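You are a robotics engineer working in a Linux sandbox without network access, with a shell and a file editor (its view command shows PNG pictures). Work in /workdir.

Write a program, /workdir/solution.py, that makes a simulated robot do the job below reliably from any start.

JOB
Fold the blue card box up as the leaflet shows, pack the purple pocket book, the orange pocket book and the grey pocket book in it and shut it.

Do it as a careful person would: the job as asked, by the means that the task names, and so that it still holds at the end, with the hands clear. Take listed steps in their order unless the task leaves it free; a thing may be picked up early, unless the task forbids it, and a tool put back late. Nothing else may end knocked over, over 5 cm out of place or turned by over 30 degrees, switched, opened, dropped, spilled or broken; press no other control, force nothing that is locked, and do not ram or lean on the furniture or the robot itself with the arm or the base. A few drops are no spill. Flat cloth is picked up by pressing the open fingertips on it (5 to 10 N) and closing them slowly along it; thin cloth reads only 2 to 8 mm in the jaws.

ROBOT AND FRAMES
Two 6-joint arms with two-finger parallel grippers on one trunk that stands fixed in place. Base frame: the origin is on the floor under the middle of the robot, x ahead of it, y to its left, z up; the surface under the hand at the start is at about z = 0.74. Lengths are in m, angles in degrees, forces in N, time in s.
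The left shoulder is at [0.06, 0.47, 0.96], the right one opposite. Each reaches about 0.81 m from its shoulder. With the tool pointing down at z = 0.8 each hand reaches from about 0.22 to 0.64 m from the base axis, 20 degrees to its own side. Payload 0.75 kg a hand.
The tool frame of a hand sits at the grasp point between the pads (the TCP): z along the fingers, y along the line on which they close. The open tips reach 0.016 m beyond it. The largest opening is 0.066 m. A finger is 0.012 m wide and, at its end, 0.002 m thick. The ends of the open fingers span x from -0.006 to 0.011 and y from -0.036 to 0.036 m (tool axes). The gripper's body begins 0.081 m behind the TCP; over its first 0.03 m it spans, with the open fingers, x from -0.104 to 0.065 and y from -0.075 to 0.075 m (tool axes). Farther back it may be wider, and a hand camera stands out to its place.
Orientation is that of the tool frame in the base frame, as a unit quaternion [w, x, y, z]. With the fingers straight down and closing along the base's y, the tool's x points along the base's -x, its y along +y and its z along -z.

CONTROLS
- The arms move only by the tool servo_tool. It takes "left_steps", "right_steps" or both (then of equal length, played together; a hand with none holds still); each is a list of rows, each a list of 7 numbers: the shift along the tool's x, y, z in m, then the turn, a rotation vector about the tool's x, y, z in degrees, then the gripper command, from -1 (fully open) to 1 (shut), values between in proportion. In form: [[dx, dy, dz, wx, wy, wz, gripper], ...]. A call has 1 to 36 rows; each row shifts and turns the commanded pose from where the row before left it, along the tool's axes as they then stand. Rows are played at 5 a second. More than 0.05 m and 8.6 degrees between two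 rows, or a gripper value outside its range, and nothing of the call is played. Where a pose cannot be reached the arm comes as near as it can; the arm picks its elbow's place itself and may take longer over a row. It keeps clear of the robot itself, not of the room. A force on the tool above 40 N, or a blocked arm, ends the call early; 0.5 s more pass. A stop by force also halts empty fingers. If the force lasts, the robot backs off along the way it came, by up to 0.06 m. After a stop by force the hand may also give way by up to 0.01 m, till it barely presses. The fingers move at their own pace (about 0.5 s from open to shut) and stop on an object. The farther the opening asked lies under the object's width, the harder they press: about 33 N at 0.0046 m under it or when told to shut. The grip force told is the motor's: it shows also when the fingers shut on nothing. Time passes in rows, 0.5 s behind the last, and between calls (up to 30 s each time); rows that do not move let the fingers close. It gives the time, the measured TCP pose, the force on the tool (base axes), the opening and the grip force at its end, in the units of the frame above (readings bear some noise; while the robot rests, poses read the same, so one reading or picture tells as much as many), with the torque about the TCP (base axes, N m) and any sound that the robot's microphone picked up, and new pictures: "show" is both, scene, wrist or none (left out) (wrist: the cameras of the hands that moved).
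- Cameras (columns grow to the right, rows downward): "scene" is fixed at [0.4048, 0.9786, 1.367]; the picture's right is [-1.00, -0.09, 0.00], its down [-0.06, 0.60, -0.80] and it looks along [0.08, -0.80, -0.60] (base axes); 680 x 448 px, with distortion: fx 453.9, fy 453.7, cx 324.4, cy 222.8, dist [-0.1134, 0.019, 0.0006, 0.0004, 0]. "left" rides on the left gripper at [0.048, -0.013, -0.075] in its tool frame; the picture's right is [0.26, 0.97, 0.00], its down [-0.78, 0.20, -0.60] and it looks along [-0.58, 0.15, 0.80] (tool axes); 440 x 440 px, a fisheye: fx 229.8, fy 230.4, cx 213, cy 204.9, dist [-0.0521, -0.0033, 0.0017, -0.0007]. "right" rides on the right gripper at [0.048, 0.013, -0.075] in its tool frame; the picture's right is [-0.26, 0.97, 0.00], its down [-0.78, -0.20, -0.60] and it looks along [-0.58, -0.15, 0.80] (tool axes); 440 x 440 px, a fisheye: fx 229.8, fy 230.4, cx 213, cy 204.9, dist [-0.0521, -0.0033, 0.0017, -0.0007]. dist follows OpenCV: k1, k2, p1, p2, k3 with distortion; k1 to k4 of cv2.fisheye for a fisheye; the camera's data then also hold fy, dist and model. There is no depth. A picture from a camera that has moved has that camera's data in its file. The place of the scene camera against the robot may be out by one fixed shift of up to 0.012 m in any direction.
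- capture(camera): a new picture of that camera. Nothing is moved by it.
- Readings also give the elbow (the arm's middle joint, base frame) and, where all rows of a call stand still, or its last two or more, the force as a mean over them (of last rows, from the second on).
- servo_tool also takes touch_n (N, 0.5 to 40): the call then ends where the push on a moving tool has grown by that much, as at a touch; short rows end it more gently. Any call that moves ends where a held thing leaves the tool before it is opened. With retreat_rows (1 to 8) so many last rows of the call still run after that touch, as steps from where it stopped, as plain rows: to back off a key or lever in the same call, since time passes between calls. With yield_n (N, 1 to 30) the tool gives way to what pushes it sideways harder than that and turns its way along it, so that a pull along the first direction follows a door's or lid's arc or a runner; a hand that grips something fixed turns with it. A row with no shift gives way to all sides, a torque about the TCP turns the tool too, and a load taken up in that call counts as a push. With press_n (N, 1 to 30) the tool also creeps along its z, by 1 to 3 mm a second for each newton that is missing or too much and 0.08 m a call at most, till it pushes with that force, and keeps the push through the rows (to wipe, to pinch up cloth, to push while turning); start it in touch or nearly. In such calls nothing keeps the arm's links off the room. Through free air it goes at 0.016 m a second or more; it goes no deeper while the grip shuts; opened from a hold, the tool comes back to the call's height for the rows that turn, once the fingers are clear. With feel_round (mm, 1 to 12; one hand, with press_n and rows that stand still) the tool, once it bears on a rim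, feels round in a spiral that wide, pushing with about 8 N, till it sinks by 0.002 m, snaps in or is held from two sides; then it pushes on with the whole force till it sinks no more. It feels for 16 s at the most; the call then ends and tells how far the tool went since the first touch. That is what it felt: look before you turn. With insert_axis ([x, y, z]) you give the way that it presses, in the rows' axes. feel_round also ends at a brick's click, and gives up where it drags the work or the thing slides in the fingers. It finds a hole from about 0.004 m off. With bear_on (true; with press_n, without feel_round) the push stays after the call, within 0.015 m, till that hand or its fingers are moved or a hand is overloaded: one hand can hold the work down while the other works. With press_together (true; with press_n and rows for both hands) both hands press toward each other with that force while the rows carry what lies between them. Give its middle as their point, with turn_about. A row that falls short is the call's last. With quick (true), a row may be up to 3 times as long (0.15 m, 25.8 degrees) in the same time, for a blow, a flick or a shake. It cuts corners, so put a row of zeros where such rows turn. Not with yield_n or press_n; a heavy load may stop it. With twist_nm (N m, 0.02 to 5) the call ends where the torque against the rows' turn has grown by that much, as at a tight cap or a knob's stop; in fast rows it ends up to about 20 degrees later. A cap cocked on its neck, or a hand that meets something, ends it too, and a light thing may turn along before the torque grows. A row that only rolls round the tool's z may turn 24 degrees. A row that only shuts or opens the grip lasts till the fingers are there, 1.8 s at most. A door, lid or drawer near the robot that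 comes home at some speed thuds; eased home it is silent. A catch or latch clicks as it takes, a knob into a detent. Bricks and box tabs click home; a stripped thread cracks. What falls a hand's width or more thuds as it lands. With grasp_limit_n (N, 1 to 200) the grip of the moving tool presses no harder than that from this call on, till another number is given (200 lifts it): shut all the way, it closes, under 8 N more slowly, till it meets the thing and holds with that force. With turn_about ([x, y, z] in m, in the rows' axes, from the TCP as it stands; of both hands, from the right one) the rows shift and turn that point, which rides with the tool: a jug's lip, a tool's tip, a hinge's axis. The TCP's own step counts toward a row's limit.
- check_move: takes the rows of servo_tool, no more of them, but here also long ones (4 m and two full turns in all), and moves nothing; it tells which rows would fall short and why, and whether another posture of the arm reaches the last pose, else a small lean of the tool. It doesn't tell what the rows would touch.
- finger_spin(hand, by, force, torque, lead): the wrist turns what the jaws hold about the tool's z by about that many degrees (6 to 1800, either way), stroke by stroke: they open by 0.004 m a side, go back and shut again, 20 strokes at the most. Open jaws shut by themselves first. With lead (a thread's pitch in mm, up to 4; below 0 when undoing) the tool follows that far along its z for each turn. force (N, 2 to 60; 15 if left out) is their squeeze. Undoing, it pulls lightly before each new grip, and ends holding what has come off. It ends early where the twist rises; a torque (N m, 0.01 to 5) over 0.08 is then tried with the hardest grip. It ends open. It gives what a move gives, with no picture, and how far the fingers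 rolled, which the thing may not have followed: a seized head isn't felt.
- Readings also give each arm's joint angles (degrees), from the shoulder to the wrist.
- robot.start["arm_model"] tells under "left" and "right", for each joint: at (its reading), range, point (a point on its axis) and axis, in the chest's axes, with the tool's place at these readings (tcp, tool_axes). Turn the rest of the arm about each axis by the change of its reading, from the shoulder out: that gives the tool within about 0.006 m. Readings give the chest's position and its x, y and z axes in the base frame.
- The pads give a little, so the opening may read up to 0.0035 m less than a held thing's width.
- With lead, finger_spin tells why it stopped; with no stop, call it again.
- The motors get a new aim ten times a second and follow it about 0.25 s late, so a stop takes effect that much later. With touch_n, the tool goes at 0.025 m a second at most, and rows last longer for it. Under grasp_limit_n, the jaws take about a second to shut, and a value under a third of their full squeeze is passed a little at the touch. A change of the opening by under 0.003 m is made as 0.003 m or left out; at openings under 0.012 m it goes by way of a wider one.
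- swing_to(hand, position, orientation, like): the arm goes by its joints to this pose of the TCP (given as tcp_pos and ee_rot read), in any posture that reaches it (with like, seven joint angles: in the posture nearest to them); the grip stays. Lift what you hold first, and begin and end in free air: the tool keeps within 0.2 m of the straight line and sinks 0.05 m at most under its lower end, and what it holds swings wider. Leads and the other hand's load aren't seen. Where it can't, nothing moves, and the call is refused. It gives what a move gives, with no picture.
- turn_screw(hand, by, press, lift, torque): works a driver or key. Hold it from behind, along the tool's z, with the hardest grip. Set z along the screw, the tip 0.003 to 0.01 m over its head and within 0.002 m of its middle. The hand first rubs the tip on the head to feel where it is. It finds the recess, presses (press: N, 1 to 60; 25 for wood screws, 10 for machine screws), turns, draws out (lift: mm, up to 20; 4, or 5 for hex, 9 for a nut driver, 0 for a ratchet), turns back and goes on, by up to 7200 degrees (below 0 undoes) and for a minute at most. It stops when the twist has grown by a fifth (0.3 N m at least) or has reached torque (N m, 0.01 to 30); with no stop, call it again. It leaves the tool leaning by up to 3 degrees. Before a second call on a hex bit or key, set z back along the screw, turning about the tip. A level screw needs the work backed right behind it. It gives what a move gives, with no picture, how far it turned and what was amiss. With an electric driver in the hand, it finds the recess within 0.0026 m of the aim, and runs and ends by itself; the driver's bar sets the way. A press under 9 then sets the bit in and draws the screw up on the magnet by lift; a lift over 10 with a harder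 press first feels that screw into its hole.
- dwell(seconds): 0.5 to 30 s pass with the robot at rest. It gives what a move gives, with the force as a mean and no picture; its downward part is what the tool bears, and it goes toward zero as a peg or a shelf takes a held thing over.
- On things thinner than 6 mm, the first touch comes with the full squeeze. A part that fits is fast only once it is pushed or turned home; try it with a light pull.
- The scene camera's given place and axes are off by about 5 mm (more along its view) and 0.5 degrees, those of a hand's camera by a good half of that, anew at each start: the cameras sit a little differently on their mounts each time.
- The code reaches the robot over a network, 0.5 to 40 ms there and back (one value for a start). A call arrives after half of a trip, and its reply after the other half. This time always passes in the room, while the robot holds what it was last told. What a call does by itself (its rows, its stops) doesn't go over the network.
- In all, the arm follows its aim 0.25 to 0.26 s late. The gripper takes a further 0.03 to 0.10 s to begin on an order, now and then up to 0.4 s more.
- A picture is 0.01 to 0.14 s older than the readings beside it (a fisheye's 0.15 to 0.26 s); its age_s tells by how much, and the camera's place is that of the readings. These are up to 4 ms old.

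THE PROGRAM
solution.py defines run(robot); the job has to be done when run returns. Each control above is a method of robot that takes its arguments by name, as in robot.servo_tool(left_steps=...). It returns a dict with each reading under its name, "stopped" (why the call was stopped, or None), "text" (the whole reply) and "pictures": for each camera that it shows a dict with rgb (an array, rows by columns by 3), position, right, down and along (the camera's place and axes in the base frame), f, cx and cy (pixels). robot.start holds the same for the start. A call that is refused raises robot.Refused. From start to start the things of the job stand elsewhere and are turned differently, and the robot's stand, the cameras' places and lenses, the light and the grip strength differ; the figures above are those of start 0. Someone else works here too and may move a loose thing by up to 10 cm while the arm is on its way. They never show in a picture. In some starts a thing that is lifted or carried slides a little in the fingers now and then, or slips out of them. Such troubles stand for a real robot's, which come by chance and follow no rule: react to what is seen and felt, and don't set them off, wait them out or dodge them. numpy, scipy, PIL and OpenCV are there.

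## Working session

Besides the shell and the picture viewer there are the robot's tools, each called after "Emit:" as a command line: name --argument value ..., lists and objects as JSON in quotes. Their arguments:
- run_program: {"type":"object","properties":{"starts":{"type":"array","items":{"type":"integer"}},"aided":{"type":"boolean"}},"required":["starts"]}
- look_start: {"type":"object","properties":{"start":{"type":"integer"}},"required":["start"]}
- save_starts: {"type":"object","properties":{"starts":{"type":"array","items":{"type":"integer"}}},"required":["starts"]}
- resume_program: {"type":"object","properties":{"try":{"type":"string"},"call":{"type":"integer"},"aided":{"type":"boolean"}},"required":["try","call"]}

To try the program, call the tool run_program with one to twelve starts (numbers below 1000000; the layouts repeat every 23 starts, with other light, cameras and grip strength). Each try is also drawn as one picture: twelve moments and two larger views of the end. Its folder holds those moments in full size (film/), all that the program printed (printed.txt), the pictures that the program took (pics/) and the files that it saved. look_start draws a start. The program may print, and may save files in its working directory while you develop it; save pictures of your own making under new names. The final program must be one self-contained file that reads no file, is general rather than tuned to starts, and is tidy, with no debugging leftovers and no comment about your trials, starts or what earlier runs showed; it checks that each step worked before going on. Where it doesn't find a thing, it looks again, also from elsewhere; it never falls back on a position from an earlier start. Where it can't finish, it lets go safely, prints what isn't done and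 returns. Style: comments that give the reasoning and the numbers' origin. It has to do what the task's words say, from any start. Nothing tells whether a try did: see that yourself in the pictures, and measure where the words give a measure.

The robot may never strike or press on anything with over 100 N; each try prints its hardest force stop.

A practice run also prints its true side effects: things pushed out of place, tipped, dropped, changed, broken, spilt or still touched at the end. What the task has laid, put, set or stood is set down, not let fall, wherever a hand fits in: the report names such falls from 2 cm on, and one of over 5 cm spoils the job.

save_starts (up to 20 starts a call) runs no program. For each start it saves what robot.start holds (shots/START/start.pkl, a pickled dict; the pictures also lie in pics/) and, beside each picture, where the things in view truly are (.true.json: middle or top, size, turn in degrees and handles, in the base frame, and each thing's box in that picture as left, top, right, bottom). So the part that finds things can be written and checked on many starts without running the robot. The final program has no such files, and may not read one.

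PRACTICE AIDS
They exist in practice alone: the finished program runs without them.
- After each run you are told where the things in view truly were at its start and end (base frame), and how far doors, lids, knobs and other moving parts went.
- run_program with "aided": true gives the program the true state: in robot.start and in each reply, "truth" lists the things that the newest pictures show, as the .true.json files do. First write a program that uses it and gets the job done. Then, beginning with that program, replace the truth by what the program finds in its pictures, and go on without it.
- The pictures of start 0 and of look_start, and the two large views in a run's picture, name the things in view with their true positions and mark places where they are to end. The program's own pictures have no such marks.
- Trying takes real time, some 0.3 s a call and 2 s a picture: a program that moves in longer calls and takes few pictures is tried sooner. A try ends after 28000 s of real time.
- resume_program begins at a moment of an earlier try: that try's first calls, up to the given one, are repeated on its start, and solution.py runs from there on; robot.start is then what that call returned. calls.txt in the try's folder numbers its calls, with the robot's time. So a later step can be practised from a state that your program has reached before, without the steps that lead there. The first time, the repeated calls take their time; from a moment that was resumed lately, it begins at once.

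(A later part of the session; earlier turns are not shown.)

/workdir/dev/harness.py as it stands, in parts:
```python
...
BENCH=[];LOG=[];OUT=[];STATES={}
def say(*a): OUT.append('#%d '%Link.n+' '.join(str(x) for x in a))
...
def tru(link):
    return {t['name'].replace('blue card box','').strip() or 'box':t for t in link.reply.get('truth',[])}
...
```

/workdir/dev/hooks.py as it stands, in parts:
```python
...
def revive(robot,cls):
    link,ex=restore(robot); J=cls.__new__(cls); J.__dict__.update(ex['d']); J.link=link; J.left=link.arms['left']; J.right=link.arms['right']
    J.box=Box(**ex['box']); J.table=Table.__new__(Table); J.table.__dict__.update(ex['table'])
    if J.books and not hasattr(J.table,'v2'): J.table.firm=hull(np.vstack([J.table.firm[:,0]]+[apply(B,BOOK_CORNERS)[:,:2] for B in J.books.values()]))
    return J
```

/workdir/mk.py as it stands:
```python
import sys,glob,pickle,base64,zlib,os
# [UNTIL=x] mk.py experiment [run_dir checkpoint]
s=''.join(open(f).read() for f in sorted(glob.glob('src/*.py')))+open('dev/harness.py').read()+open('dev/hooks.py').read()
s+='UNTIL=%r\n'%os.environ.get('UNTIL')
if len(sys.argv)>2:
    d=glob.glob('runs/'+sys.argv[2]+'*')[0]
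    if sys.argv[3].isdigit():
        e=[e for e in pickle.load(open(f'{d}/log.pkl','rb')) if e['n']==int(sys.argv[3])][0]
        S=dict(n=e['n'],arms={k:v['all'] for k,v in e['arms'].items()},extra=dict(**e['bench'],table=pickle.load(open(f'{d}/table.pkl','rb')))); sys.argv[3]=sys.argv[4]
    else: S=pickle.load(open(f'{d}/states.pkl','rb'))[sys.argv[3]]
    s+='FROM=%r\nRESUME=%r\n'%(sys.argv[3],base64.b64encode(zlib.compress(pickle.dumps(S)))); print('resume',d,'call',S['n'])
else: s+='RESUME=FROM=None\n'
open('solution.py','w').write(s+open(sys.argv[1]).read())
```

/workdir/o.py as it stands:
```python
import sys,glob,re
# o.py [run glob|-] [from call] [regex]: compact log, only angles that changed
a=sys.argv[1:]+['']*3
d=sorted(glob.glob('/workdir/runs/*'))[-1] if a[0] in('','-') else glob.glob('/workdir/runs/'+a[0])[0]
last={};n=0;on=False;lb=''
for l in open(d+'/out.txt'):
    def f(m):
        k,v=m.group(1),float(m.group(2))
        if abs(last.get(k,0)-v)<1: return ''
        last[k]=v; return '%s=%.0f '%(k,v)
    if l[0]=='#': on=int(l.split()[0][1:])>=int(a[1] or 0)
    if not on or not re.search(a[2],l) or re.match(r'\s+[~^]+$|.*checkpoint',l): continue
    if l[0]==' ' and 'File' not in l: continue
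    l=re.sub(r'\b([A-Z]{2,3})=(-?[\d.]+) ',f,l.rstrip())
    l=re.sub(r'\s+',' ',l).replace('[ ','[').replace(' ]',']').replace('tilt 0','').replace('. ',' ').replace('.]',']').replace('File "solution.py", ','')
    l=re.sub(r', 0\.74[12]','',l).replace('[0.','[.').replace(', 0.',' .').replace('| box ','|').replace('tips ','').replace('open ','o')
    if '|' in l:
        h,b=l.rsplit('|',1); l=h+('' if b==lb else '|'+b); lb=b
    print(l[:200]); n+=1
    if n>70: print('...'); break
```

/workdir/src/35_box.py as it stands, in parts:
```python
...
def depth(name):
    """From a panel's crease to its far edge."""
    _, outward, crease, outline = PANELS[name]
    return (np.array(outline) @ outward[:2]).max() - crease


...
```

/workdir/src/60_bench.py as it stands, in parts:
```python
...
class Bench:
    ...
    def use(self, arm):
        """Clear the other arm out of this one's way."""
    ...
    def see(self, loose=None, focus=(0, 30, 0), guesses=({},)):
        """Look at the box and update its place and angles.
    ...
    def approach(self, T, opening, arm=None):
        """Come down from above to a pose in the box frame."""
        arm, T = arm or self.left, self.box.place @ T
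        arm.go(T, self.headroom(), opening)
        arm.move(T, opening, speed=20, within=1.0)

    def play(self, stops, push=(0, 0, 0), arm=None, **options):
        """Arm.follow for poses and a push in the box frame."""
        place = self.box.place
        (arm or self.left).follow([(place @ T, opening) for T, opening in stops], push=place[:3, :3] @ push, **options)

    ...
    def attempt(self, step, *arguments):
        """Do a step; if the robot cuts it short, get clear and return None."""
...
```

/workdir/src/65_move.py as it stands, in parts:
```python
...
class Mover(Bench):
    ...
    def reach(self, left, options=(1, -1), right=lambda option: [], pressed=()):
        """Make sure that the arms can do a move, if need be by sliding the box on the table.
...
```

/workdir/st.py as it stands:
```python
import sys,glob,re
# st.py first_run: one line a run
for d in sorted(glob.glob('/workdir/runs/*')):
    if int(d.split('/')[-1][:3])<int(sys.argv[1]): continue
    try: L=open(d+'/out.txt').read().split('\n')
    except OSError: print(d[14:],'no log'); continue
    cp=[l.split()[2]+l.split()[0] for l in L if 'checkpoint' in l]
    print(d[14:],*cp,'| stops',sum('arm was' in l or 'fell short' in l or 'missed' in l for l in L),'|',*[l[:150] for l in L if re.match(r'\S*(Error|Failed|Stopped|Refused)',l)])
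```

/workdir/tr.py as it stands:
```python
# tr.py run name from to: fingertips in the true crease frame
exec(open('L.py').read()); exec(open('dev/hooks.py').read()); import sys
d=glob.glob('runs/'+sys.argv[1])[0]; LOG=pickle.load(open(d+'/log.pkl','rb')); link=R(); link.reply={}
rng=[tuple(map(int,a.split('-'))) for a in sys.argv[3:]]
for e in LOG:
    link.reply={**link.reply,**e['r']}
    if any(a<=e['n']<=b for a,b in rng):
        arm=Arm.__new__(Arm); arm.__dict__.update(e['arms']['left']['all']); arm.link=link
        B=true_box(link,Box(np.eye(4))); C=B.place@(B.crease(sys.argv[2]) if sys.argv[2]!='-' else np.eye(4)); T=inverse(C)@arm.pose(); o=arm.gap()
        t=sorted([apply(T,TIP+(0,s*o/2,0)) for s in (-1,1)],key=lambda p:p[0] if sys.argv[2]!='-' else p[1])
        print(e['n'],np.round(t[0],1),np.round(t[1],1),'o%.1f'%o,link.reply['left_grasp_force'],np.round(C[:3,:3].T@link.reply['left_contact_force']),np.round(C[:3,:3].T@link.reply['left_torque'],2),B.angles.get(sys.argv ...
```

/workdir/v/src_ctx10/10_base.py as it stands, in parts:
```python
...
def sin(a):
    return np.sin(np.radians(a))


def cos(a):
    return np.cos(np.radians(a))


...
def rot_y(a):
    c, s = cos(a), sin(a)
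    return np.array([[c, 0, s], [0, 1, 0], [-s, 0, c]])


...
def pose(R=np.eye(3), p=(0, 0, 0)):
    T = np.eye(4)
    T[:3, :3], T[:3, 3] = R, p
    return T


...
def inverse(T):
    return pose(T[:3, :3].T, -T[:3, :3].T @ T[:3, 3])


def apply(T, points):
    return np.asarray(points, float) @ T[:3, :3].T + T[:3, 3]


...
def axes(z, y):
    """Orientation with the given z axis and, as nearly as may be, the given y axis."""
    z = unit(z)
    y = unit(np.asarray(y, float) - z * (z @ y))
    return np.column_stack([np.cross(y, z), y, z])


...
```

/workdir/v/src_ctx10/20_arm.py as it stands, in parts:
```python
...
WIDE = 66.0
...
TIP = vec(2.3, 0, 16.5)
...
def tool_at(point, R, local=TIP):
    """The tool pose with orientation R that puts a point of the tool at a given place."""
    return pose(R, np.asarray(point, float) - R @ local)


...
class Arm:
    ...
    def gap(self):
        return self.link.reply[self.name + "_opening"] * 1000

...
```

Emit:
run_program --starts '[0,8,11,12,19,21]' --aided true

```text
start 0: the program ran to its end; ended at 768 s after 416 calls; force stops 0; side effects: none; picture: runs/082_start0/film.png
truly, at the start (base frame, m): blue card box middle [0.435, 0.379, 0.741], turned -69.0 degrees; purple pocket book middle [0.607, 0.123, 0.748], turned 177.0 degrees; blue card box inside top [0.437, 0.38, 0.743], turned -69.0 degrees; orange pocket book middle [0.441, 0.113, 0.748], turned -138.0 degrees; grey pocket book middle [0.369, -0.145, 0.748], turned 179.0 degrees; letter i block middle [0.288, -0.001, 0.752], turned -83.0 degrees; blue card box back wall middle [0.518, 0.411, 0.741], turned to -0.0 degrees (shut 90.0, open 0.0); blue card box front wall middle [0.353, 0.348, 0.741], turned to -0.0 degrees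 (shut 90.0, open 0.0); blue card box left side middle [0.388, 0.502, 0.741], turned to 0.0 degrees (shut 90.0, open 0.0); blue card box wall top middle [0.327, 0.338, 0.741], turned to -0.0 degrees (shut 90.0, open 0.0); blue card box left back ear middle [0.47, 0.533, 0.741], turned to 0.0 degrees (shut 90.0, open 0.0); blue card box right side middle [0.482, 0.257, 0.741], turned to 0.0 degrees (shut 90.0, open 0.0); blue card box inner wall middle [0.302, 0.329, 0.741], turned to -0.0 degrees (shut 90.0, open 0.0); blue card box left front ear middle [0.304, 0.469, 0.741], turned to -0.0 degrees (shut 90.0, open 0.0); blue card box lid middle [0.595, 0.441, 0.741], turned to -0.0 degrees (shut 90.0, open 0.0); blue card box right back ear middle [0.564, 0.289, 0.741], turned to 0.0 degrees (shut 90.0, open 0.0)
truly, at the end (base frame, m): blue card box middle [0.481, 0.435, 0.742], turned -41.0 degrees; purple pocket book middle [0.607, 0.123, 0.748], turned 177.0 degrees; blue card box inside top [0.482, 0.437, 0.743], turned -41.0 degrees; orange pocket book middle [0.441, 0.113, 0.748], turned -138.0 degrees; grey pocket book middle [0.369, -0.145, 0.748], turned 179.0 degrees; blue card box right front ear middle [0.498, 0.338, 0.765], turned to 86.4 degrees (shut 90.0, open 0.0); blue card box left front ear middle [0.382, 0.438, 0.765], turned to 87.0 degrees (shut 90.0, open 0.0); blue card box inner wall middle [0.395, 0.335, 0.764], turned to 1.4 degrees (shut 90.0, open 0.0); blue card box right side middle [0.561, 0.366, 0.766], turned to 91.9 degrees (shut 90.0, open 0.0); blue card box front wall middle [0.423, 0.368, 0.742], turned to -0.0 degrees (shut 90.0, open 0.0); blue card box wall top middle [0.406, 0.349, 0.744], turned to 48.0 degrees (shut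 90.0, open 0.0); blue card box left side middle [0.401, 0.504, 0.766], turned to 91.9 degrees (shut 90.0, open 0.0); blue card box right back ear middle [0.581, 0.431, 0.765], turned to 87.5 degrees (shut 90.0, open 0.0); blue card box left back ear middle [0.462, 0.534, 0.765], turned to 86.7 degrees (shut 90.0, open 0.0); blue card box back wall middle [0.538, 0.502, 0.742], turned to -0.0 degrees (shut 90.0, open 0.0); blue card box lid middle [0.593, 0.565, 0.742], turned to 0.0 degrees (shut 90.0, open 0.0)
truly, parts that move: blue card box back wall turns from 90 (shut) to 0 (open) degrees: -0 at the start, -0.6 to 1.6 on the way, -0 at the end; blue card box front wall turns from 90 (shut) to 0 (open) degrees: -0 at the start, -0.5 to 2.8 on the way, -0 at the end; blue card box left side turns from 90 (shut) to 0 (open) degrees: 0 at the start, 0 to 157.8 on the way, 91.9 at the end; blue card box wall top turns from 90 (shut) to 0 (open) degrees: -0 at the start, -0 to 88.4 on the way, 48 at the end; blue card box left back ear turns from 90 (shut) to 0 (open) degrees: 0 at the start, -68.6 to 150.3 on the way, 86.7 at the end; blue card box right side turns from 90 (shut) to 0 (open) degrees: 0 at the start, 0 to 159.2 on the way, 91.9 at the end; blue card box inner wall turns from 90 (shut) to 0 (open) degrees: -0 at the start, -1.4 to 14.5 on the way, 1.4 at the end; blue card box left front ear turns from 90 (shut) to 0 (open) degrees: -0 at the start, -68.7 to 150.4 on the way, 87 at the end
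EXC

start 8: the program ran to its end; ended at 364 s after 189 calls; force stops 0; side effects: none; picture: runs/082_start8/film.png
truly, at the start (base frame, m): blue card box middle [0.47, 0.047, 0.741], turned 66.0 degrees; purple pocket book middle [0.59, -0.184, 0.748], turned 111.0 degrees; blue card box inside top [0.469, 0.047, 0.743], turned 66.0 degrees; orange pocket book middle [0.402, -0.191, 0.748], turned 105.0 degrees; grey pocket book middle [0.325, -0.317, 0.748], turned 49.0 degrees; letter i block middle [0.28, -0.232, 0.752], turned -81.0 degrees; blue card box lid middle [0.314, 0.117, 0.741], turned to -0.0 degrees (shut 90.0, open 0.0); blue card box left lid wing middle [0.262, 0.009, 0.741], turned to 0.0 degrees (shut 90.0, open 0.0); blue card box lid flap middle [0.242, 0.149, 0.741], turned to 0.0 degrees (shut 90.0, open 0.0); letter r block middle [0.52, -0.383, 0.752], turned -89.0 degrees; blue card box back wall middle [0.39, 0.083, 0.741], turned to -0.0 degrees (shut 90.0, open 0.0); blue card box left back ear middle [0.337, -0.036, 0.741], turned to 0.0 degrees (shut 90.0, open 0.0); blue card box left front ear middle [0.499, -0.109, 0.741], turned to -0.0 degrees (shut 90.0, open 0.0); blue card box left side middle [0.417, -0.073, 0.741], turned to 0.0 degrees (shut 90.0, open 0.0); star block middle [0.59, -0.383, 0.752], turned -88.0 degrees; blue card box right lid wing middle [0.36, 0.227, 0.741], turned to 0.0 degrees (shut 90.0, open 0.0)
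truly, at the end (base frame, m): blue card box middle [0.423, 0.045, 0.742], turned 80.0 degrees; purple pocket book middle [0.59, -0.184, 0.748], turned 111.0 degrees; blue card box inside top [0.421, 0.045, 0.743], turned 80.0 degrees; orange pocket book middle [0.432, -0.284, 0.748], turned 29.0 degrees; grey pocket book middle [0.325, -0.317, 0.748], turned 49.0 degrees; blue card box back wall middle [0.336, 0.061, 0.742], turned to 0.0 degrees (shut 90.0, open 0.0); blue card box front wall middle [0.51, 0.029, 0.742], turned to 0.0 degrees (shut 90.0, open 0.0); blue card box right side middle [0.447, 0.173, 0.742], turned to 0.0 degrees (shut 90.0, open 0.0); blue card box right back ear middle [0.36, 0.189, 0.742], turned to 0.0 degrees (shut 90.0, open 0.0); blue card box wall top middle [0.537, 0.024, 0.742], turned to -0.0 degrees (shut 90.0, open 0.0); blue card box left side middle [0.399, -0.084, 0.742], turned to 0.0 degrees (shut 90.0, open 0.0); blue card box lid middle [0.255, 0.076, 0.741], turned to -0.0 degrees (shut 90.0, open 0.0); blue card box left back ear middle [0.313, -0.068, 0.742], turned to 0.0 degrees (shut 90.0, open 0.0); blue card box right front ear middle [0.535, 0.157, 0.742], turned to 0.0 degrees (shut 90.0, open 0.0); blue card box inner wall middle [0.563, 0.019, 0.742], turned to -0.0 degrees (shut 90.0, open 0.0); blue card box left front ear middle [0.488, -0.1, 0.742], turned to 0.0 degrees (shut 90.0, open 0.0)
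truly, parts that move: blue card box lid turns from 90 (shut) to 0 (open) degrees: -0 at the start, -0 to -0 on the way, -0 at the end; blue card box left lid wing turns from 90 (shut) to 0 (open) degrees: 0 at the start, 0 to 0 on the way, 0 at the end; blue card box lid flap turns from 90 (shut) to 0 (open) degrees: 0 at the start, 0 to 0 on the way, -0 at the end; blue card box back wall turns from 90 (shut) to 0 (open) degrees: -0 at the start, -0 to -0 on the way, 0 at the end; blue card box left back ear turns from 90 (shut) to 0 (open) degrees: 0 at the start, 0 to 0 on the way, 0 at the end; blue card box left front ear turns from 90 (shut) to 0 (open) degrees: -0 at the start, -0 to -0 on the way, 0 at the end; blue card box left side turns from 90 (shut) to 0 (open) degrees: 0 at the start, 0 to 0 on the way, 0 at the end; blue card box right lid wing turns from 90 (shut) to 0 (open) degrees: 0 at the start, 0 to 0 on the way, 0 at the end
EXC

start 11: the program ran to its end; ended at 913 s after 504 calls; force stops 0; side effects: none; picture: runs/082_start11/film.png
truly, at the start (base frame, m): blue card box middle [0.353, 0.349, 0.741], turned -107.0 degrees; purple pocket book middle [0.349, 0.001, 0.748], turned -69.0 degrees; blue card box inside top [0.355, 0.348, 0.743], turned -107.0 degrees; orange pocket book middle [0.529, 0.073, 0.748], turned -164.0 degrees; grey pocket book middle [0.424, -0.194, 0.748], turned -90.0 degrees; letter i block middle [0.295, -0.07, 0.752], turned -75.0 degrees; blue card box right side middle [0.316, 0.223, 0.741], turned to 0.0 degrees (shut 90.0, open 0.0); blue card box right back ear middle [0.4, 0.199, 0.741], turned to 0.0 degrees (shut 90.0, open 0.0); blue card box right front ear middle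 [0.23, 0.249, 0.741], turned to -0.0 degrees (shut 90.0, open 0.0); blue card box front wall middle [0.269, 0.374, 0.741], turned to -0.0 degrees (shut 90.0, open 0.0); blue card box back wall middle [0.438, 0.323, 0.741], turned to -0.0 degrees (shut 90.0, open 0.0); blue card box right lid wing middle [0.486, 0.184, 0.741], turned to 0.0 degrees (shut 90.0, open 0.0); blue card box wall top middle [0.242, 0.382, 0.741], turned to -0.0 degrees (shut 90.0, open 0.0); blue card box inner wall middle [0.217, 0.389, 0.741], turned to -0.0 degrees (shut 90.0, open 0.0); blue card box left side middle [0.391, 0.474, 0.741], turned to 0.0 degrees (shut 90.0, open 0.0); blue card box left front ear middle [0.304, 0.499, 0.741], turned to -0.0 degrees (shut 90.0, open 0.0)
truly, at the end (base frame, m): blue card box middle [0.46, 0.324, 0.742], turned -154.0 degrees; purple pocket book middle [0.349, 0.001, 0.748], turned -69.0 degrees; blue card box inside top [0.461, 0.322, 0.743], turned -154.0 degrees; orange pocket book middle [0.553, 0.022, 0.748], turned -154.0 degrees; grey pocket book middle [0.424, -0.194, 0.748], turned -90.0 degrees; blue card box inner wall middle [0.398, 0.452, 0.743], turned to -0.8 degrees (shut 90.0, open 0.0); blue card box wall top middle [0.409, 0.428, 0.742], turned to 3.0 degrees (shut 90.0, open 0.0); blue card box left front ear middle [0.501, 0.414, 0.765], turned to 86.1 degrees (shut 90.0, open 0.0); blue card box front wall middle [0.421, 0.403, 0.742], turned to -0.1 degrees (shut 90.0, open 0.0); blue card box right front ear middle [0.364, 0.346, 0.765], turned to 87.1 degrees (shut 90.0, open 0.0); blue card box left side middle [0.555, 0.37, 0.766], turned to 91.9 degrees (shut 90.0, open 0.0); blue card box right side middle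 [0.365, 0.278, 0.766], turned to 91.9 degrees (shut 90.0, open 0.0); blue card box left back ear middle [0.557, 0.303, 0.765], turned to 88.3 degrees (shut 90.0, open 0.0); blue card box right back ear middle [0.416, 0.233, 0.765], turned to 87.0 degrees (shut 90.0, open 0.0); blue card box back wall middle [0.498, 0.244, 0.741], turned to 0.0 degrees (shut 90.0, open 0.0); blue card box lid middle [0.535, 0.17, 0.741], turned to -0.0 degrees (shut 90.0, open 0.0)
truly, parts that move: blue card box right side turns from 90 (shut) to 0 (open) degrees: 0 at the start, 0 to 158.8 on the way, 91.9 at the end; blue card box right back ear turns from 90 (shut) to 0 (open) degrees: 0 at the start, -71.7 to 150.8 on the way, 87 at the end; blue card box right front ear turns from 90 (shut) to 0 (open) degrees: -0 at the start, -71.7 to 150.6 on the way, 87.1 at the end; blue card box front wall turns from 90 (shut) to 0 (open) degrees: -0 at the start, -0.1 to 1.7 on the way, -0.1 at the end; blue card box back wall turns from 90 (shut) to 0 (open) degrees: -0 at the start, -0.8 to 1.8 on the way, 0 at the end; blue card box right lid wing turns from 90 (shut) to 0 (open) degrees: 0 at the start, 0 to 0 on the way, 0 at the end; blue card box wall top turns from 90 (shut) to 0 (open) degrees: -0 at the start, -0 to 4.9 on the way, 3 at the end; blue card box inner wall turns from 90 (shut) to 0 (open) degrees: -0 at the start, -1.1 to 1.3 on the way, -0.8 at the end
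EXC

start 12: the program ran to its end; ended at 1015 s after 562 calls; force stops 0; side effects: none; picture: runs/082_start12/film.png
truly, at the start (base frame, m): blue card box middle [0.349, 0.143, 0.741], turned -82.0 degrees; purple pocket book middle [0.408, -0.211, 0.748], turned 55.0 degrees; blue card box inside top [0.351, 0.144, 0.743], turned -82.0 degrees; orange pocket book middle [0.516, -0.07, 0.748], turned 139.0 degrees; grey pocket book middle [0.327, -0.466, 0.748], turned -54.0 degrees; letter i block middle [0.278, -0.211, 0.752], turned -85.0 degrees; blue card box right side middle [0.367, 0.014, 0.741], turned to 0.0 degrees (shut 90.0, open 0.0); blue card box front wall middle [0.261, 0.131, 0.741], turned to -0.0 degrees (shut 90.0, open 0.0); blue card box right front ear middle [0.278, 0.002, 0.741], turned to -0.0 degrees (shut 90.0, open 0.0); blue card box wall top middle [0.234, 0.128, 0.741], turned to -0.0 degrees (shut 90.0, open 0.0); blue card box back wall middle [0.436, 0.155, 0.741], turned to -0.0 degrees (shut 90.0, open 0.0); letter r block middle [0.508, -0.375, 0.752], turned -93.0 degrees; blue card box inner wall middle [0.208, 0.124, 0.741], turned to -0.0 degrees (shut 90.0, open 0.0); blue card box right back ear middle [0.453, 0.026, 0.741], turned to 0.0 degrees (shut 90.0, open 0.0); blue card box left side middle [0.331, 0.273, 0.741], turned to 0.0 degrees (shut 90.0, open 0.0); blue card box left front ear middle [0.242, 0.261, 0.741], turned to -0.0 degrees (shut 90.0, open 0.0)
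truly, at the end (base frame, m): blue card box middle [0.384, 0.061, 0.742], turned -55.0 degrees; purple pocket book middle [0.408, -0.211, 0.748], turned 55.0 degrees; blue card box inside top [0.385, 0.062, 0.743], turned -55.0 degrees; orange pocket book middle [0.516, -0.07, 0.748], turned 139.0 degrees; grey pocket book middle [0.327, -0.466, 0.748], turned -54.0 degrees; blue card box inner wall middle [0.32, 0.016, 0.801], turned to 80.9 degrees (shut 90.0, open 0.0); blue card box wall top middle [0.306, 0.006, 0.783], turned to 6.7 degrees (shut 90.0, open 0.0); blue card box front wall middle [0.32, 0.016, 0.761], turned to 52.7 degrees (shut 90.0, open 0.0); blue card box right front ear middle [0.379, -0.038, 0.766], turned to 88.8 degrees (shut 90.0, open 0.0); blue card box left front ear middle [0.288, 0.089, 0.767], turned to 87.4 degrees (shut 90.0, open 0.0); blue card box right side middle [0.446, -0.027, 0.766], turned to 88.8 degrees (shut 90.0, open 0.0); blue card box right back ear middle [0.48, 0.031, 0.766], turned to 88.2 degrees (shut 90.0, open 0.0); blue card box left back ear middle [0.388, 0.163, 0.767], turned to 87.4 degrees (shut 90.0, open 0.0); blue card box left side middle [0.322, 0.149, 0.766], turned to 86.9 degrees (shut 90.0, open 0.0); blue card box back wall middle [0.456, 0.112, 0.742], turned to -0.0 degrees (shut 90.0, open 0.0); blue card box lid middle [0.524, 0.159, 0.742], turned to 0.0 degrees (shut 90.0, open 0.0)
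truly, parts that move: blue card box right side turns from 90 (shut) to 0 (open) degrees: 0 at the start, 0 to 159.1 on the way, 88.8 at the end; blue card box front wall turns from 90 (shut) to 0 (open) degrees: -0 at the start, -0.2 to 91.5 on the way, 52.7 at the end; blue card box right front ear turns from 90 (shut) to 0 (open) degrees: -0 at the start, -72.9 to 152.1 on the way, 88.8 at the end; blue card box wall top turns from 90 (shut) to 0 (open) degrees: -0 at the start, -0 to 18.8 on the way, 6.7 at the end; blue card box back wall turns from 90 (shut) to 0 (open) degrees: -0 at the start, -0.7 to 1.3 on the way, -0 at the end; blue card box inner wall turns from 90 (shut) to 0 (open) degrees: -0 at the start, -0.4 to 140.4 on the way, 80.9 at the end; blue card box right back ear turns from 90 (shut) to 0 (open) degrees: 0 at the start, -72.9 to 152.5 on the way, 88.2 at the end; blue card box left side turns from 90 (shut) to 0 (open) degrees: 0 at the start, 0 to 156.2 on the way, 86.9 at the end
EXC

start 19: the program ran to its end; ended at 934 s after 535 calls; force stops 0; side effects: none; picture: runs/082_start19/film.png
truly, at the start (base frame, m): blue card box middle [0.387, 0.118, 0.741], turned -48.0 degrees; purple pocket book middle [0.559, -0.207, 0.748], turned -47.0 degrees; blue card box inside top [0.389, 0.119, 0.743], turned -48.0 degrees; orange pocket book middle [0.555, -0.081, 0.748], turned -122.0 degrees; grey pocket book middle [0.438, -0.147, 0.748], turned -170.0 degrees; letter i block middle [0.324, -0.253, 0.752], turned -74.0 degrees; blue card box front wall middle [0.322, 0.059, 0.741], turned to -0.0 degrees (shut 90.0, open 0.0); blue card box wall top middle [0.301, 0.041, 0.741], turned to -0.0 degrees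 (shut 90.0, open 0.0); blue card box right front ear middle [0.407, -0.039, 0.741], turned to -0.0 degrees (shut 90.0, open 0.0); blue card box inner wall middle [0.281, 0.023, 0.741], turned to -0.0 degrees (shut 90.0, open 0.0); blue card box left front ear middle [0.233, 0.155, 0.741], turned to -0.0 degrees (shut 90.0, open 0.0); blue card box left side middle [0.3, 0.215, 0.741], turned to 0.0 degrees (shut 90.0, open 0.0); blue card box back wall middle [0.453, 0.177, 0.741], turned to -0.0 degrees (shut 90.0, open 0.0); blue card box right side middle [0.475, 0.021, 0.741], turned to 0.0 degrees (shut 90.0, open 0.0); blue card box left back ear middle [0.365, 0.274, 0.741], turned to 0.0 degrees (shut 90.0, open 0.0); blue card box right back ear middle [0.54, 0.079, 0.741], turned to 0.0 degrees (shut 90.0, open 0.0)
truly, at the end (base frame, m): blue card box middle [0.462, 0.223, 0.742], turned -84.0 degrees; purple pocket book middle [0.559, -0.207, 0.748], turned -47.0 degrees; blue card box inside top [0.464, 0.223, 0.743], turned -84.0 degrees; orange pocket book middle [0.555, -0.081, 0.748], turned -122.0 degrees; grey pocket book middle [0.438, -0.147, 0.748], turned -170.0 degrees; blue card box inner wall middle [0.382, 0.215, 0.802], turned to 75.9 degrees (shut 90.0, open 0.0); blue card box front wall middle [0.384, 0.215, 0.761], turned to 51.8 degrees (shut 90.0, open 0.0); blue card box right front ear middle [0.409, 0.14, 0.766], turned to 88.0 degrees (shut 90.0, open 0.0); blue card box left front ear middle [0.392, 0.295, 0.767], turned to 87.1 degrees (shut 90.0, open 0.0); blue card box right side middle [0.473, 0.117, 0.766], turned to 89.9 degrees (shut 90.0, open 0.0); blue card box right back ear middle [0.532, 0.151, 0.765], turned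 to 88.1 degrees (shut 90.0, open 0.0); blue card box left side middle [0.451, 0.33, 0.766], turned to 88.0 degrees (shut 90.0, open 0.0); blue card box left back ear middle [0.516, 0.31, 0.766], turned to 86.9 degrees (shut 90.0, open 0.0); blue card box back wall middle [0.55, 0.232, 0.742], turned to -0.0 degrees (shut 90.0, open 0.0); blue card box lid middle [0.633, 0.241, 0.742], turned to 0.0 degrees (shut 90.0, open 0.0); blue card box right lid wing middle [0.648, 0.122, 0.742], turned to 0.5 degrees (shut 90.0, open 0.0)
truly, parts that move: blue card box front wall turns from 90 (shut) to 0 (open) degrees: -0 at the start, -0.6 to 91.4 on the way, 51.8 at the end; blue card box wall top turns from 90 (shut) to 0 (open) degrees: -0 at the start, -0 to 17.6 on the way, 6 at the end; blue card box right front ear turns from 90 (shut) to 0 (open) degrees: -0 at the start, -68.5 to 151 on the way, 88 at the end; blue card box inner wall turns from 90 (shut) to 0 (open) degrees: -0 at the start, -0 to 140.3 on the way, 75.9 at the end; blue card box left front ear turns from 90 (shut) to 0 (open) degrees: -0 at the start, -68.1 to 149.3 on the way, 87.1 at the end; blue card box left side turns from 90 (shut) to 0 (open) degrees: 0 at the start, 0 to 157.6 on the way, 88 at the end; blue card box back wall turns from 90 (shut) to 0 (open) degrees: -0 at the start, -0.6 to 2 on the way, -0 at the end; blue card box right side turns from 90 (shut) to 0 (open) degrees: 0 at the start, 0 to 157.8 on the way, 89.9 at the end
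EXC

start 21: the program ran to its end; ended at 842 s after 465 calls; force stops 0; side effects: none; picture: runs/082_start21/film.png
truly, at the start (base frame, m): blue card box middle [0.499, 0.335, 0.741], turned 107.0 degrees; purple pocket book middle [0.458, -0.039, 0.748], turned 88.0 degrees; blue card box inside top [0.497, 0.335, 0.743], turned 107.0 degrees; orange pocket book middle [0.578, 0.107, 0.748], turned 177.0 degrees; grey pocket book middle [0.358, -0.144, 0.748], turned 144.0 degrees; blue card box back wall middle [0.414, 0.31, 0.741], turned to -0.0 degrees (shut 90.0, open 0.0); blue card box right back ear middle [0.377, 0.435, 0.741], turned to 0.0 degrees (shut 90.0, open 0.0); blue card box lid middle [0.335, 0.286, 0.741], turned to 0.0 degrees (shut 90.0, open 0.0); blue card box right side middle [0.461, 0.46, 0.741], turned to 0.0 degrees (shut 90.0, open 0.0); blue card box front wall middle [0.583, 0.361, 0.741], turned to -0.0 degrees (shut 90.0, open 0.0); blue card box right lid wing middle [0.297, 0.399, 0.741], turned to 0.0 degrees (shut 90.0, open 0.0); blue card box left back ear middle [0.452, 0.185, 0.741], turned to 0.0 degrees (shut 90.0, open 0.0); blue card box left side middle [0.536, 0.21, 0.741], turned to 0.0 degrees (shut 90.0, open 0.0); blue card box wall top middle [0.609, 0.369, 0.741], turned to -0.0 degrees (shut 90.0, open 0.0); blue card box right front ear middle [0.547, 0.486, 0.741], turned to -0.0 degrees (shut 90.0, open 0.0); blue card box left lid wing middle [0.367, 0.17, 0.741], turned to 0.0 degrees (shut 90.0, open 0.0)
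truly, at the end (base frame, m): blue card box middle [0.406, 0.288, 0.742], turned 135.0 degrees; purple pocket book middle [0.458, -0.039, 0.748], turned 88.0 degrees; blue card box inside top [0.405, 0.287, 0.743], turned 135.0 degrees; orange pocket book middle [0.578, 0.107, 0.748], turned 177.0 degrees; grey pocket book middle [0.358, -0.144, 0.748], turned 144.0 degrees; blue card box inner wall middle [0.507, 0.388, 0.742], turned to -0.4 degrees (shut 90.0, open 0.0); blue card box wall top middle [0.488, 0.369, 0.742], turned to 0.5 degrees (shut 90.0, open 0.0); blue card box left front ear middle [0.503, 0.276, 0.765], turned to 89.2 degrees (shut 90.0, open 0.0); blue card box front wall middle [0.469, 0.35, 0.742], turned to -0.0 degrees (shut 90.0, open 0.0); blue card box right front ear middle [0.397, 0.386, 0.765], turned to 86.3 degrees (shut 90.0, open 0.0); blue card box left side middle [0.481, 0.213, 0.766], turned to 91.8 degrees (shut 90.0, open 0.0); blue card box right side middle [0.332, 0.363, 0.766], turned to 91.8 degrees (shut 90.0, open 0.0); blue card box left back ear middle [0.418, 0.188, 0.765], turned to 88.2 degrees (shut 90.0, open 0.0); blue card box right back ear middle [0.307, 0.3, 0.765], turned to 87.0 degrees (shut 90.0, open 0.0); blue card box back wall middle [0.344, 0.226, 0.742], turned to -0.0 degrees (shut 90.0, open 0.0); box leaflet middle [0.844, 0.24, 0.873], turned -112.0 degrees
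truly, parts that move: blue card box back wall turns from 90 (shut) to 0 (open) degrees: -0 at the start, -0.7 to 2.8 on the way, -0 at the end; blue card box right back ear turns from 90 (shut) to 0 (open) degrees: 0 at the start, -68.5 to 151.1 on the way, 87 at the end; blue card box lid turns from 90 (shut) to 0 (open) degrees: 0 at the start, 0 to 0.3 on the way, 0 at the end; blue card box right side turns from 90 (shut) to 0 (open) degrees: 0 at the start, 0 to 157.7 on the way, 91.8 at the end; blue card box front wall turns from 90 (shut) to 0 (open) degrees: -0 at the start, -0 to 1.1 on the way, -0 at the end; blue card box right lid wing turns from 90 (shut) to 0 (open) degrees: 0 at the start, 0 to 0.1 on the way, 0 at the end; blue card box left back ear turns from 90 (shut) to 0 (open) degrees: 0 at the start, -68.1 to 153 on the way, 88.2 at the end; blue card box left side turns from 90 (shut) to 0 (open) degrees: 0 at the start, 0 to 157.8 on the way, 91.8 at the end
EXC
```

```bash
cd /workdir; python3 st.py 82
```

```text
082_start0 found#54 side1#118 sides#202 ears#289 | stops 0 | <run_path>.Failed: the wall top does not stay folded
082_start11 found#55 side1#163 sides#256 ears#374 | stops 0 | <run_path>.Failed: the wall top does not stay folded
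082_start12 found#55 side1#106 sides#233 ears#327 inner#435 | stops 0 | <run_path>.Failed: the front wall does not stay up
082_start19 found#55 side1#108 sides#254 ears#329 inner#388 | stops 0 | <run_path>.Failed: the front wall does not stay up
082_start21 found#54 side1#158 sides#235 ears#338 | stops 0 | <run_path>.Failed: the wall top does not stay folded
082_start8 found#55 | stops 0 | <run_path>.Failed: the box cannot be brought within reach
```

```bash
cd /workdir && for s in 0 12 19; do echo == $s; python3 o.py 082_start$s 0 ' top 45 ' | sed -E 's/ top 45//; s/[LR][FB]E=[-0-9]+ //g' | cut -c1-130 | head -12; done; python3 tr.py 082_start21 'wall top' 344-350;  python3 tr.py 082_start21 'left side' 62-67
```

```text
== 0
#66 left side d=13 o=58.8/61.0 O=54.7 [-6.7 -0.1 2.4] [23 -0 31.8] o41.8 0.1 F [8 4 14] LS=9 |[.434 .379] -69 
#79 left side d=13 o=59.2/60.8 O=53.0 [-10 -1.4 2.3] [25.6 -1.1 37.9] o50.3 4.1 F [9 6 22] LS=64 |[.435 .375] -70 
#93 left side d=20 o=55.5/60.2 O=37.3 [-18 0.3 2.1] [3.1 0.1 22.9] o29.6 0.0 F [9 7 19] LS=109 |[.435 .374] -70 
#129 right side d=13 o=59.2/61.0 O=54.7 [19.3 -3.9 31.3] [-10.2 -3.5 2.7] o41.1 0.2 F [9 3 16] LS=92 RS=10 |[.435 .374] -71 
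#142 right side d=13 o=61.1/60.8 O=53.0 [23.6 -0.8 39.6] [-13.9 -0.5 2.9] o52.5 5.3 F [6 2 20] RS=67 |[.433 .379] -72 
#156 right side d=20 o=58.8/60.2 O=37.8 [.6 -0.3 22.7] [-20.2 -0.1 2.7] o28.9 0.1 F [7 5 17] RS=114 |[.431 .382] -72 
#299 wall top d=9 o=64.0/62.5 O=57.6 [22.8 1 33.7] [-9.4 0.8 2.6] o44.8 0.1 F [6 -5 11] RS=92 |[.442 .372] -43 
#312 wall top d=9 o=60.7/62.5 O=57.6 [23.3 2.6 34.1] [-9 2.7 2.7] o45.1 0.0 F [6 -6 12] WT=2 IW=-1 |[.447 .379] -43 
#324 wall top d=9 o=60.3/62.5 O=57.4 [22.2 2.3 33.8] [-10.1 2.2 2.7] o44.8 0.2 F [5 -4 8] |[.451 .389] -42 
#338 wall top d=9 o=59.9/62.5 O=57.5 [23.2 3.1 34.3] [-9.8 3.2 2.3] o45.9 0.1 F [5 -5 7] WT=3 |[.457 .398] -42 
#354 wall top d=9 o=62.2/62.4 O=57.3 [25.7 1.6 34.7] [-7.1 1.8 2.7] o45.9 0.1 F [6 -5 11] WT=4 |[.46 .403] -42 
#368 wall top d=9 o=59.6/62.4 O=57.2 [28.8 1.1 34.6] [-4.2 1 2.2] o46.2 0.0 F [7 -5 12] |[.464 .412] -41 
== 12
#65 left side d=13 o=59.5/61.0 O=54.7 [25.1 -1.2 40.6] [-11.8 -1.5 3.3] o52.5 7.5 F [10 5 25] LS=59 |[.349 .144] -82 
#77 left side d=19 o=56.4/60.2 O=39.4 [2.7 -1.4 22.9] [-17.1 -1.4 3.2] o27.9 0.1 F [9 6 17] LS=111 
#115 right side d=13 o=61.3/61.0 O=54.7 [14 -2.3 33.2] [-16.8 -2.2 3.3] o43.0 0.1 F [5 1 20] LS=92 |[.348 .14] -82 
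#129 right side d=13 o=58.0/61.0 O=54.5 [12.1 -3.2 31.1] [-17.3 -3.4 3.2] o40.6 0.1 F [4 0 19] RS=2 |[.346 .148] -83 
#143 right side d=13 o=58.9/60.9 O=54.1 [14.1 -3.9 30.6] [-14.5 -4 3] o39.8 0.1 F [5 2 18] RS=7 |[.346 .159] -84 
#158 right side d=13 o=57.8/60.8 O=53.3 [19 -4.4 34.7] [-12.8 -4.4 3.6] o44.5 6.9 F [9 2 18] RS=53 |[.345 .172] -86 
#172 right side d=16 o=57.8/60.4 O=47.4 [12.8 -1.6 33.4] [-17.8 -1.4 3.2] o43.0 4.4 F [4 1 20] RS=87 |[.345 .175] -86 
#350 wall top d=9 o=61.5/62.5 O=57.6 [27.5 -1.7 35] [-5.2 -2 3.1] o45.7 0.1 F [3 -6 19] RS=92 |[.377 .044] -51 
#364 wall top d=9 o=61.5/62.5 O=57.6 [26.9 -3.2 33.1] [-4.2 -3.4 2.4] o43.7 0.0 F [3 -6 18] |[.379 .048] -52 
#377 wall top d=9 o=61.9/62.5 O=57.4 [32.8 -2.8 37] [-1.3 -2.6 3.4] o47.9 3.8 F [5 -3 18] WT=15 IW=35 |[.383 .052] -52 
#394 wall top d=10 o=61.5/62.2 O=55.3 [27.6 -0.4 36.8] [-5.8 -0.3 3.3] o47.3 6.3 F [5 -0 19] WT=11 IW=62 |[.389 .057] -52 
#406 wall top d=17 o=57.3/61.7 O=45.0 [7.1 0.5 25.2] [-15.5 0.3 2.7] o31.9 0.1 F [4 0 16] WT=13 IW=99 |[.39 .059] -52 
== 19
#67 left side d=13 o=60.5/61.0 O=54.7 [22.9 0.9 39.2] [-14.2 1 2.1] o52.5 7.5 F [13 -1 23] LS=58 |[.39 .116] -48 
#81 left side d=19 o=57.5/60.2 O=41.3 [2.4 -0.2 22] [-17.7 -0.3 2.1] o28.3 0.2 F [11 -1 15] LS=111 |[.389 .117] -48 
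#133 right side d=13 o=56.0/61.0 O=54.7 [12.1 -1.5 29.7] [-17 -1.5 1.8] o40.3 0.0 F [6 2 18] LS=92 |[.373 .156] -78 
#146 right side d=13 o=57.8/61.0 O=54.7 [14.2 -1.7 31.3] [-16.4 -1.8 1.8] o42.5 0.1 F [5 1 18] |[.372 .163] -79 
#162 right side d=13 o=59.7/61.0 O=54.7 [14.4 -1.8 29.2] [-14.1 -2 1.8] o39.5 0.0 F [7 2 18] RS=5 |[.373 .168] -80 
#178 right side d=13 o=55.5/60.9 O=53.9 [18.9 -3.7 33.4] [-13.4 -3.6 2.1] o45.0 7.6 F [3 -0 22] RS=49 |[.373 .181] -82 
#192 right side d=16 o=56.5/60.4 O=47.6 [12.7 -2.6 32.3] [-18.6 -2.4 2.1] o43.5 4.4 F [3 -0 22] RS=83 |[.372 .188] -82 
#351 wall top d=9 o=62.8/62.5 O=57.6 [29.7 2 38.8] [-6.8 2.5 2.4] o51.5 5.7 F [9 -5 18] RS=92 WT=18 IW=38 |[.411 .218] -86 
#366 wall top d=10 o=60.0/62.2 O=55.3 [25.4 0.1 36.8] [-9.3 0.2 2.2] o49.0 4.6 F [10 -6 18] WT=14 IW=65 |[.421 .222] -85 
#379 wall top d=18 o=56.0/61.6 O=41.2 [4.8 1.4 23.8] [-16.8 1.3 2.6] o30.2 0.0 F [8 -4 12] WT=16 IW=100 |[.423 .222] -84 
#398 front wall d=5 o=60.2/53.1 O=49.7 [31.9 3.1 39.5] [-4.9 3 2.8] o52.0 7.8 F [12 -6 23] LS=91 FW=46 WT=10 IW=94 |[.434 .223] -8
#414 front wall d=5 o=53.7/46.1 O=40.5 [28.6 2.1 37.1] [-5.9 2.6 2.4] o49.0 6.8 F [12 -8 28] FW=70 WT=6 IW=83 |[.437 .224] -84 
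344 [-7.5  3.2  0.8] [54.1  3.8  0.4] o61.6 7.2 [ 7. -5. 17.] [-0.01  0.67  0.01] 1.5 0.742
345 [-2.6  3.5  1.6] [37.5  3.6 20. ] o44.1 0.1 [ 5. -5. 14.] [0.09 0.2  0.19] 0.6 0.742
346 [-2.9  3.5  2.2] [28.   3.  32.5] o43.3 0.0 [ 6. -3. 17.] [-0.14  0.11  0.02] 0.6 0.742
347 [-3.2  3.4  2.5] [42.8  3.2 48.6] o65.1 0.0 [-1.  2.  8.] [0.42 0.1  0.27] 0.6 0.742
348 [-4.5  2.   1.3] [61.4  1.6  1.3] o65.9 0.1 [-5.  3.  4.] [-0.08 -0.02  0.02] 0.6 0.742
349 [-2.  -0.  76.3] [63.9 -0.6 76.4] o65.9 0.1 [ 0. -0. -3.] [-0.11 -0.07  0.02] 0.6 0.742
350 [ -5.6  -4.8 199.2] [ 60.3  -5.5 199.5] o65.9 0.0 [ 2. -2. -3.] [-0.04 -0.13 -0.02] 0.6 0.742
62 [-16.    0.3   0.8] [49.8  0.5 -2.2] o65.9 0.1 [-4. -3.  6.] [-0.05  0.09 -0.06] [0, 0, 0] 0.742
63 [-15.9   0.5   0.6] [49.9  0.7 -2.3] o65.9 0.1 [ 2.  2. 17.] [-0.2   0.56  0.07] [0, 0, 0] 0.741
64 [-15.9   0.4   0.8] [44.9  0.6 -1.8] o60.8 5.0 [ 5.  5. 11.] [-0.16  0.47  0.03] 0.1 0.741
65 [-16.1   0.4   0.7] [44.7  0.7  0.4] o60.8 4.6 [ 5.  6. 19.] [-0.23  0.81  0.03] 2.8 0.741
66 [-12.5   0.3   1.5] [24.7  0.6 18.7] o41.0 0.0 [ 4.  4. 16.] [-0.11  0.25 -0.18] 6.1 0.741
67 [-13.2   0.2   2. ] [15.4  0.7 29.8] o39.8 0.2 [ 5.  3. 19.] [ 0.1   0.12 -0.01] 6.1 0.741
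```

```bash
cd /workdir && cat > dev/e20.py <<'E'
def trial(self,name,rim,S,P,stand,top=14):
    arm, crease = self.use(self.left), self.box.crease(name)
    length=depth(name)+(depth(rim) if rim!=name else 0)
    bend=lambda t:t+np.degrees(np.arcsin(stand*sin(t)/length))
    span=lambda t:stand*cos(t)+length*cos(bend(t)-t)-2.5*sin(t)
    def tool(way, tilt, opening, lift=0):
        return crease @ tool_at((-stand - 1.8 - 0.07 * max(tilt, 0), 0, 1.3 + lift), rot_y(-tilt) @ axes(-Z, way * X), TIP - Y * way * (opening / 2 + 1.8))
    way=self.reach(lambda w:[tool(w,0,WIDE,80),tool(w,25,WIDE)]); low=-2.3
    self.approach(tool(way, low, WIDE, 4), WIDE)
    self.play([(tool(way, low, WIDE), None)], speed=1.5)
    self.play([(tool(way, low, WIDE), None)], -11 * Z)
    self.play([(tool(way, low, span(0)), 45)], -11 * Z, rest=6, grasp_limit_n=5)
    def st():
        T=inverse(self.box.place@crease)@arm.pose(); o=arm.gap(); t=tru(self.link)
        a=t[name]['now']; b=t[rim]['now'] if rim!=name else 0
        h=depth(name)*sin(a)+(length-depth(name))*sin(a+b)
        return '%.1f/%.0f/%.0f/%.1f'%(o,self.link.reply['left_grasp_force'],self.link.reply['left_contact_force'][2],apply(T,TIP+Y*way*o/2)[2]-apply(T,TIP-Y*way*o/2)[2]-h)
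    out=[st()]
    self.play([(tool(way, 0, span(0)), None)], -P * Z, turn_speed=1.2); out.append(st())
    for t in np.arange(0,top+1,3.5):
        self.play([(tool(way,t,span(t)),None)],-P*Z-3*crease[:3,0],turn_speed=1.5,grasp_limit_n=S); out.append(st())
    say(name[:6],S,P,*out)
    self.play([(tool(way, top, WIDE), WIDE)], -12 * Z)
    self.play([(tool(way, 0, WIDE), WIDE)], -12 * Z,rest=8)
    self.play([(tool(way, 0, WIDE, lift), None) for lift in (6, 70)], speed=20)
    self.see({},apply(crease,X*20))
def main(robot):
    J=revive(robot,Packer); BENCH.append(J)
    for S,P in ((5,21),(7,21),(9,21),(9,29),(11,29),(13,29)):
        J.attempt(trial,J,'wall top','inner wall',S,P,9)
    for S,P in ((7,21),(9,21),(9,29),(12,29)):
        J.attempt(trial,J,'left side','left side',S,P,13)
E
python3 mk.py dev/e20.py 080_start11 found
```

```text
resume runs/080_start11 call 55
```

Emit:
resume_program --try "080_start11" --call 55 --aided true

```text
start 11: the program ran to its end; ended at 253 s after 113 calls; force stops 0; side effects: none; picture: runs/083_start11/film.png
truly, at the start (base frame, m): blue card box middle [0.353, 0.349, 0.741], turned -107.0 degrees; purple pocket book middle [0.349, 0.001, 0.748], turned -69.0 degrees; blue card box inside top [0.355, 0.348, 0.743], turned -107.0 degrees; orange pocket book middle [0.529, 0.073, 0.748], turned -164.0 degrees; grey pocket book middle [0.424, -0.194, 0.748], turned -90.0 degrees; letter i block middle [0.295, -0.07, 0.752], turned -75.0 degrees; blue card box right side middle [0.316, 0.223, 0.741], turned to 0.0 degrees (shut 90.0, open 0.0); blue card box right back ear middle [0.4, 0.199, 0.741], turned to 0.0 degrees (shut 90.0, open 0.0); blue card box right front ear middle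 [0.23, 0.249, 0.741], turned to -0.0 degrees (shut 90.0, open 0.0); blue card box front wall middle [0.269, 0.374, 0.741], turned to -0.0 degrees (shut 90.0, open 0.0); blue card box back wall middle [0.438, 0.323, 0.741], turned to -0.0 degrees (shut 90.0, open 0.0); blue card box right lid wing middle [0.486, 0.184, 0.741], turned to 0.0 degrees (shut 90.0, open 0.0); blue card box wall top middle [0.242, 0.382, 0.741], turned to -0.0 degrees (shut 90.0, open 0.0); blue card box inner wall middle [0.217, 0.389, 0.741], turned to -0.0 degrees (shut 90.0, open 0.0); blue card box left side middle [0.391, 0.474, 0.741], turned to 0.0 degrees (shut 90.0, open 0.0); blue card box left front ear middle [0.304, 0.499, 0.741], turned to -0.0 degrees (shut 90.0, open 0.0)
truly, at the end (base frame, m): blue card box middle [0.371, 0.325, 0.742], turned -104.0 degrees; purple pocket book middle [0.349, 0.001, 0.748], turned -69.0 degrees; blue card box inside top [0.372, 0.325, 0.743], turned -104.0 degrees; orange pocket book middle [0.529, 0.073, 0.748], turned -164.0 degrees; grey pocket book middle [0.424, -0.194, 0.748], turned -90.0 degrees; blue card box left side middle [0.401, 0.452, 0.744], turned to 5.8 degrees (shut 90.0, open 0.0); blue card box left back ear middle [0.486, 0.432, 0.744], turned to 0.0 degrees (shut 90.0, open 0.0); blue card box left front ear middle [0.314, 0.473, 0.744], turned to -0.0 degrees (shut 90.0, open 0.0); blue card box back wall middle [0.456, 0.305, 0.742], turned to -0.0 degrees (shut 90.0, open 0.0); blue card box left lid wing middle [0.568, 0.401, 0.742], turned to 0.0 degrees (shut 90.0, open 0.0); blue card box front wall middle [0.285, 0.346, 0.742], turned to 0.1 degrees (shut 90.0, open 0.0); blue card box wall top middle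 [0.258, 0.353, 0.742], turned to 0.0 degrees (shut 90.0, open 0.0); blue card box inner wall middle [0.232, 0.359, 0.742], turned to 0.0 degrees (shut 90.0, open 0.0); blue card box lid middle [0.537, 0.285, 0.742], turned to 0.0 degrees (shut 90.0, open 0.0); blue card box right side middle [0.34, 0.198, 0.742], turned to 0.0 degrees (shut 90.0, open 0.0); blue card box lid flap middle [0.614, 0.267, 0.741], turned to 0.0 degrees (shut 90.0, open 0.0)
truly, parts that move: blue card box right side turns from 90 (shut) to 0 (open) degrees: 0 at the start, 0 to 0 on the way, 0 at the end; blue card box right back ear turns from 90 (shut) to 0 (open) degrees: 0 at the start, 0 to 0 on the way, 0 at the end; blue card box right front ear turns from 90 (shut) to 0 (open) degrees: -0 at the start, -0 to -0 on the way, 0 at the end; blue card box front wall turns from 90 (shut) to 0 (open) degrees: -0 at the start, -0 to 0.1 on the way, 0.1 at the end; blue card box back wall turns from 90 (shut) to 0 (open) degrees: -0 at the start, -0 to -0 on the way, -0 at the end; blue card box right lid wing turns from 90 (shut) to 0 (open) degrees: 0 at the start, 0 to 0 on the way, 0 at the end; blue card box wall top turns from 90 (shut) to 0 (open) degrees: -0 at the start, -0 to -0 on the way, 0 at the end; blue card box inner wall turns from 90 (shut) to 0 (open) degrees: -0 at the start, -0 to -0 on the way, 0 at the end
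```

```bash
cd /workdir && python3 o.py - 0 'wall t|left|Err|line'
```

```text
#69 the left arm fell short of a pose
#73 the left arm fell short of a pose
#83 the left arm fell short of a pose
#87 the left arm fell short of a pose
#91 the left arm fell short of a pose
#95 the left arm fell short of a pose
#113 left s 7 21 61.5/7/7/-2.8 61.5/7/14/-2.9 61.5/7/16/-2.8 61.2/6/14/-2.9 60.9/6/16/-3.0 60.6/4/9/-2.5 47.7/0/10/10.6
#129 left s 9 21 54.9/4/5/-2.6 54.9/5/15/-2.8 54.6/8/15/-2.7 54.6/8/14/-2.7 54.3/7/14/-2.9 46.2/0/12/7.1 46.2/0/9/9.7
#148 left s 9 29 57.0/3/4/-3.7 57.0/3/18/-3.7 56.7/8/15/-3.7 56.4/8/17/-3.8 56.4/7/17/-3.9 56.1/8/19/-3.9 55.8/8/15/-4.1
#163 left s 12 29 59.1/5/5/-5.6 59.1/4/17/-5.7 58.8/11/16/-5.8 58.8/10/16/-5.9 57.0/10/15/-5.8 56.7/10/15/-5.9 49.2/6/12/-5.6
```

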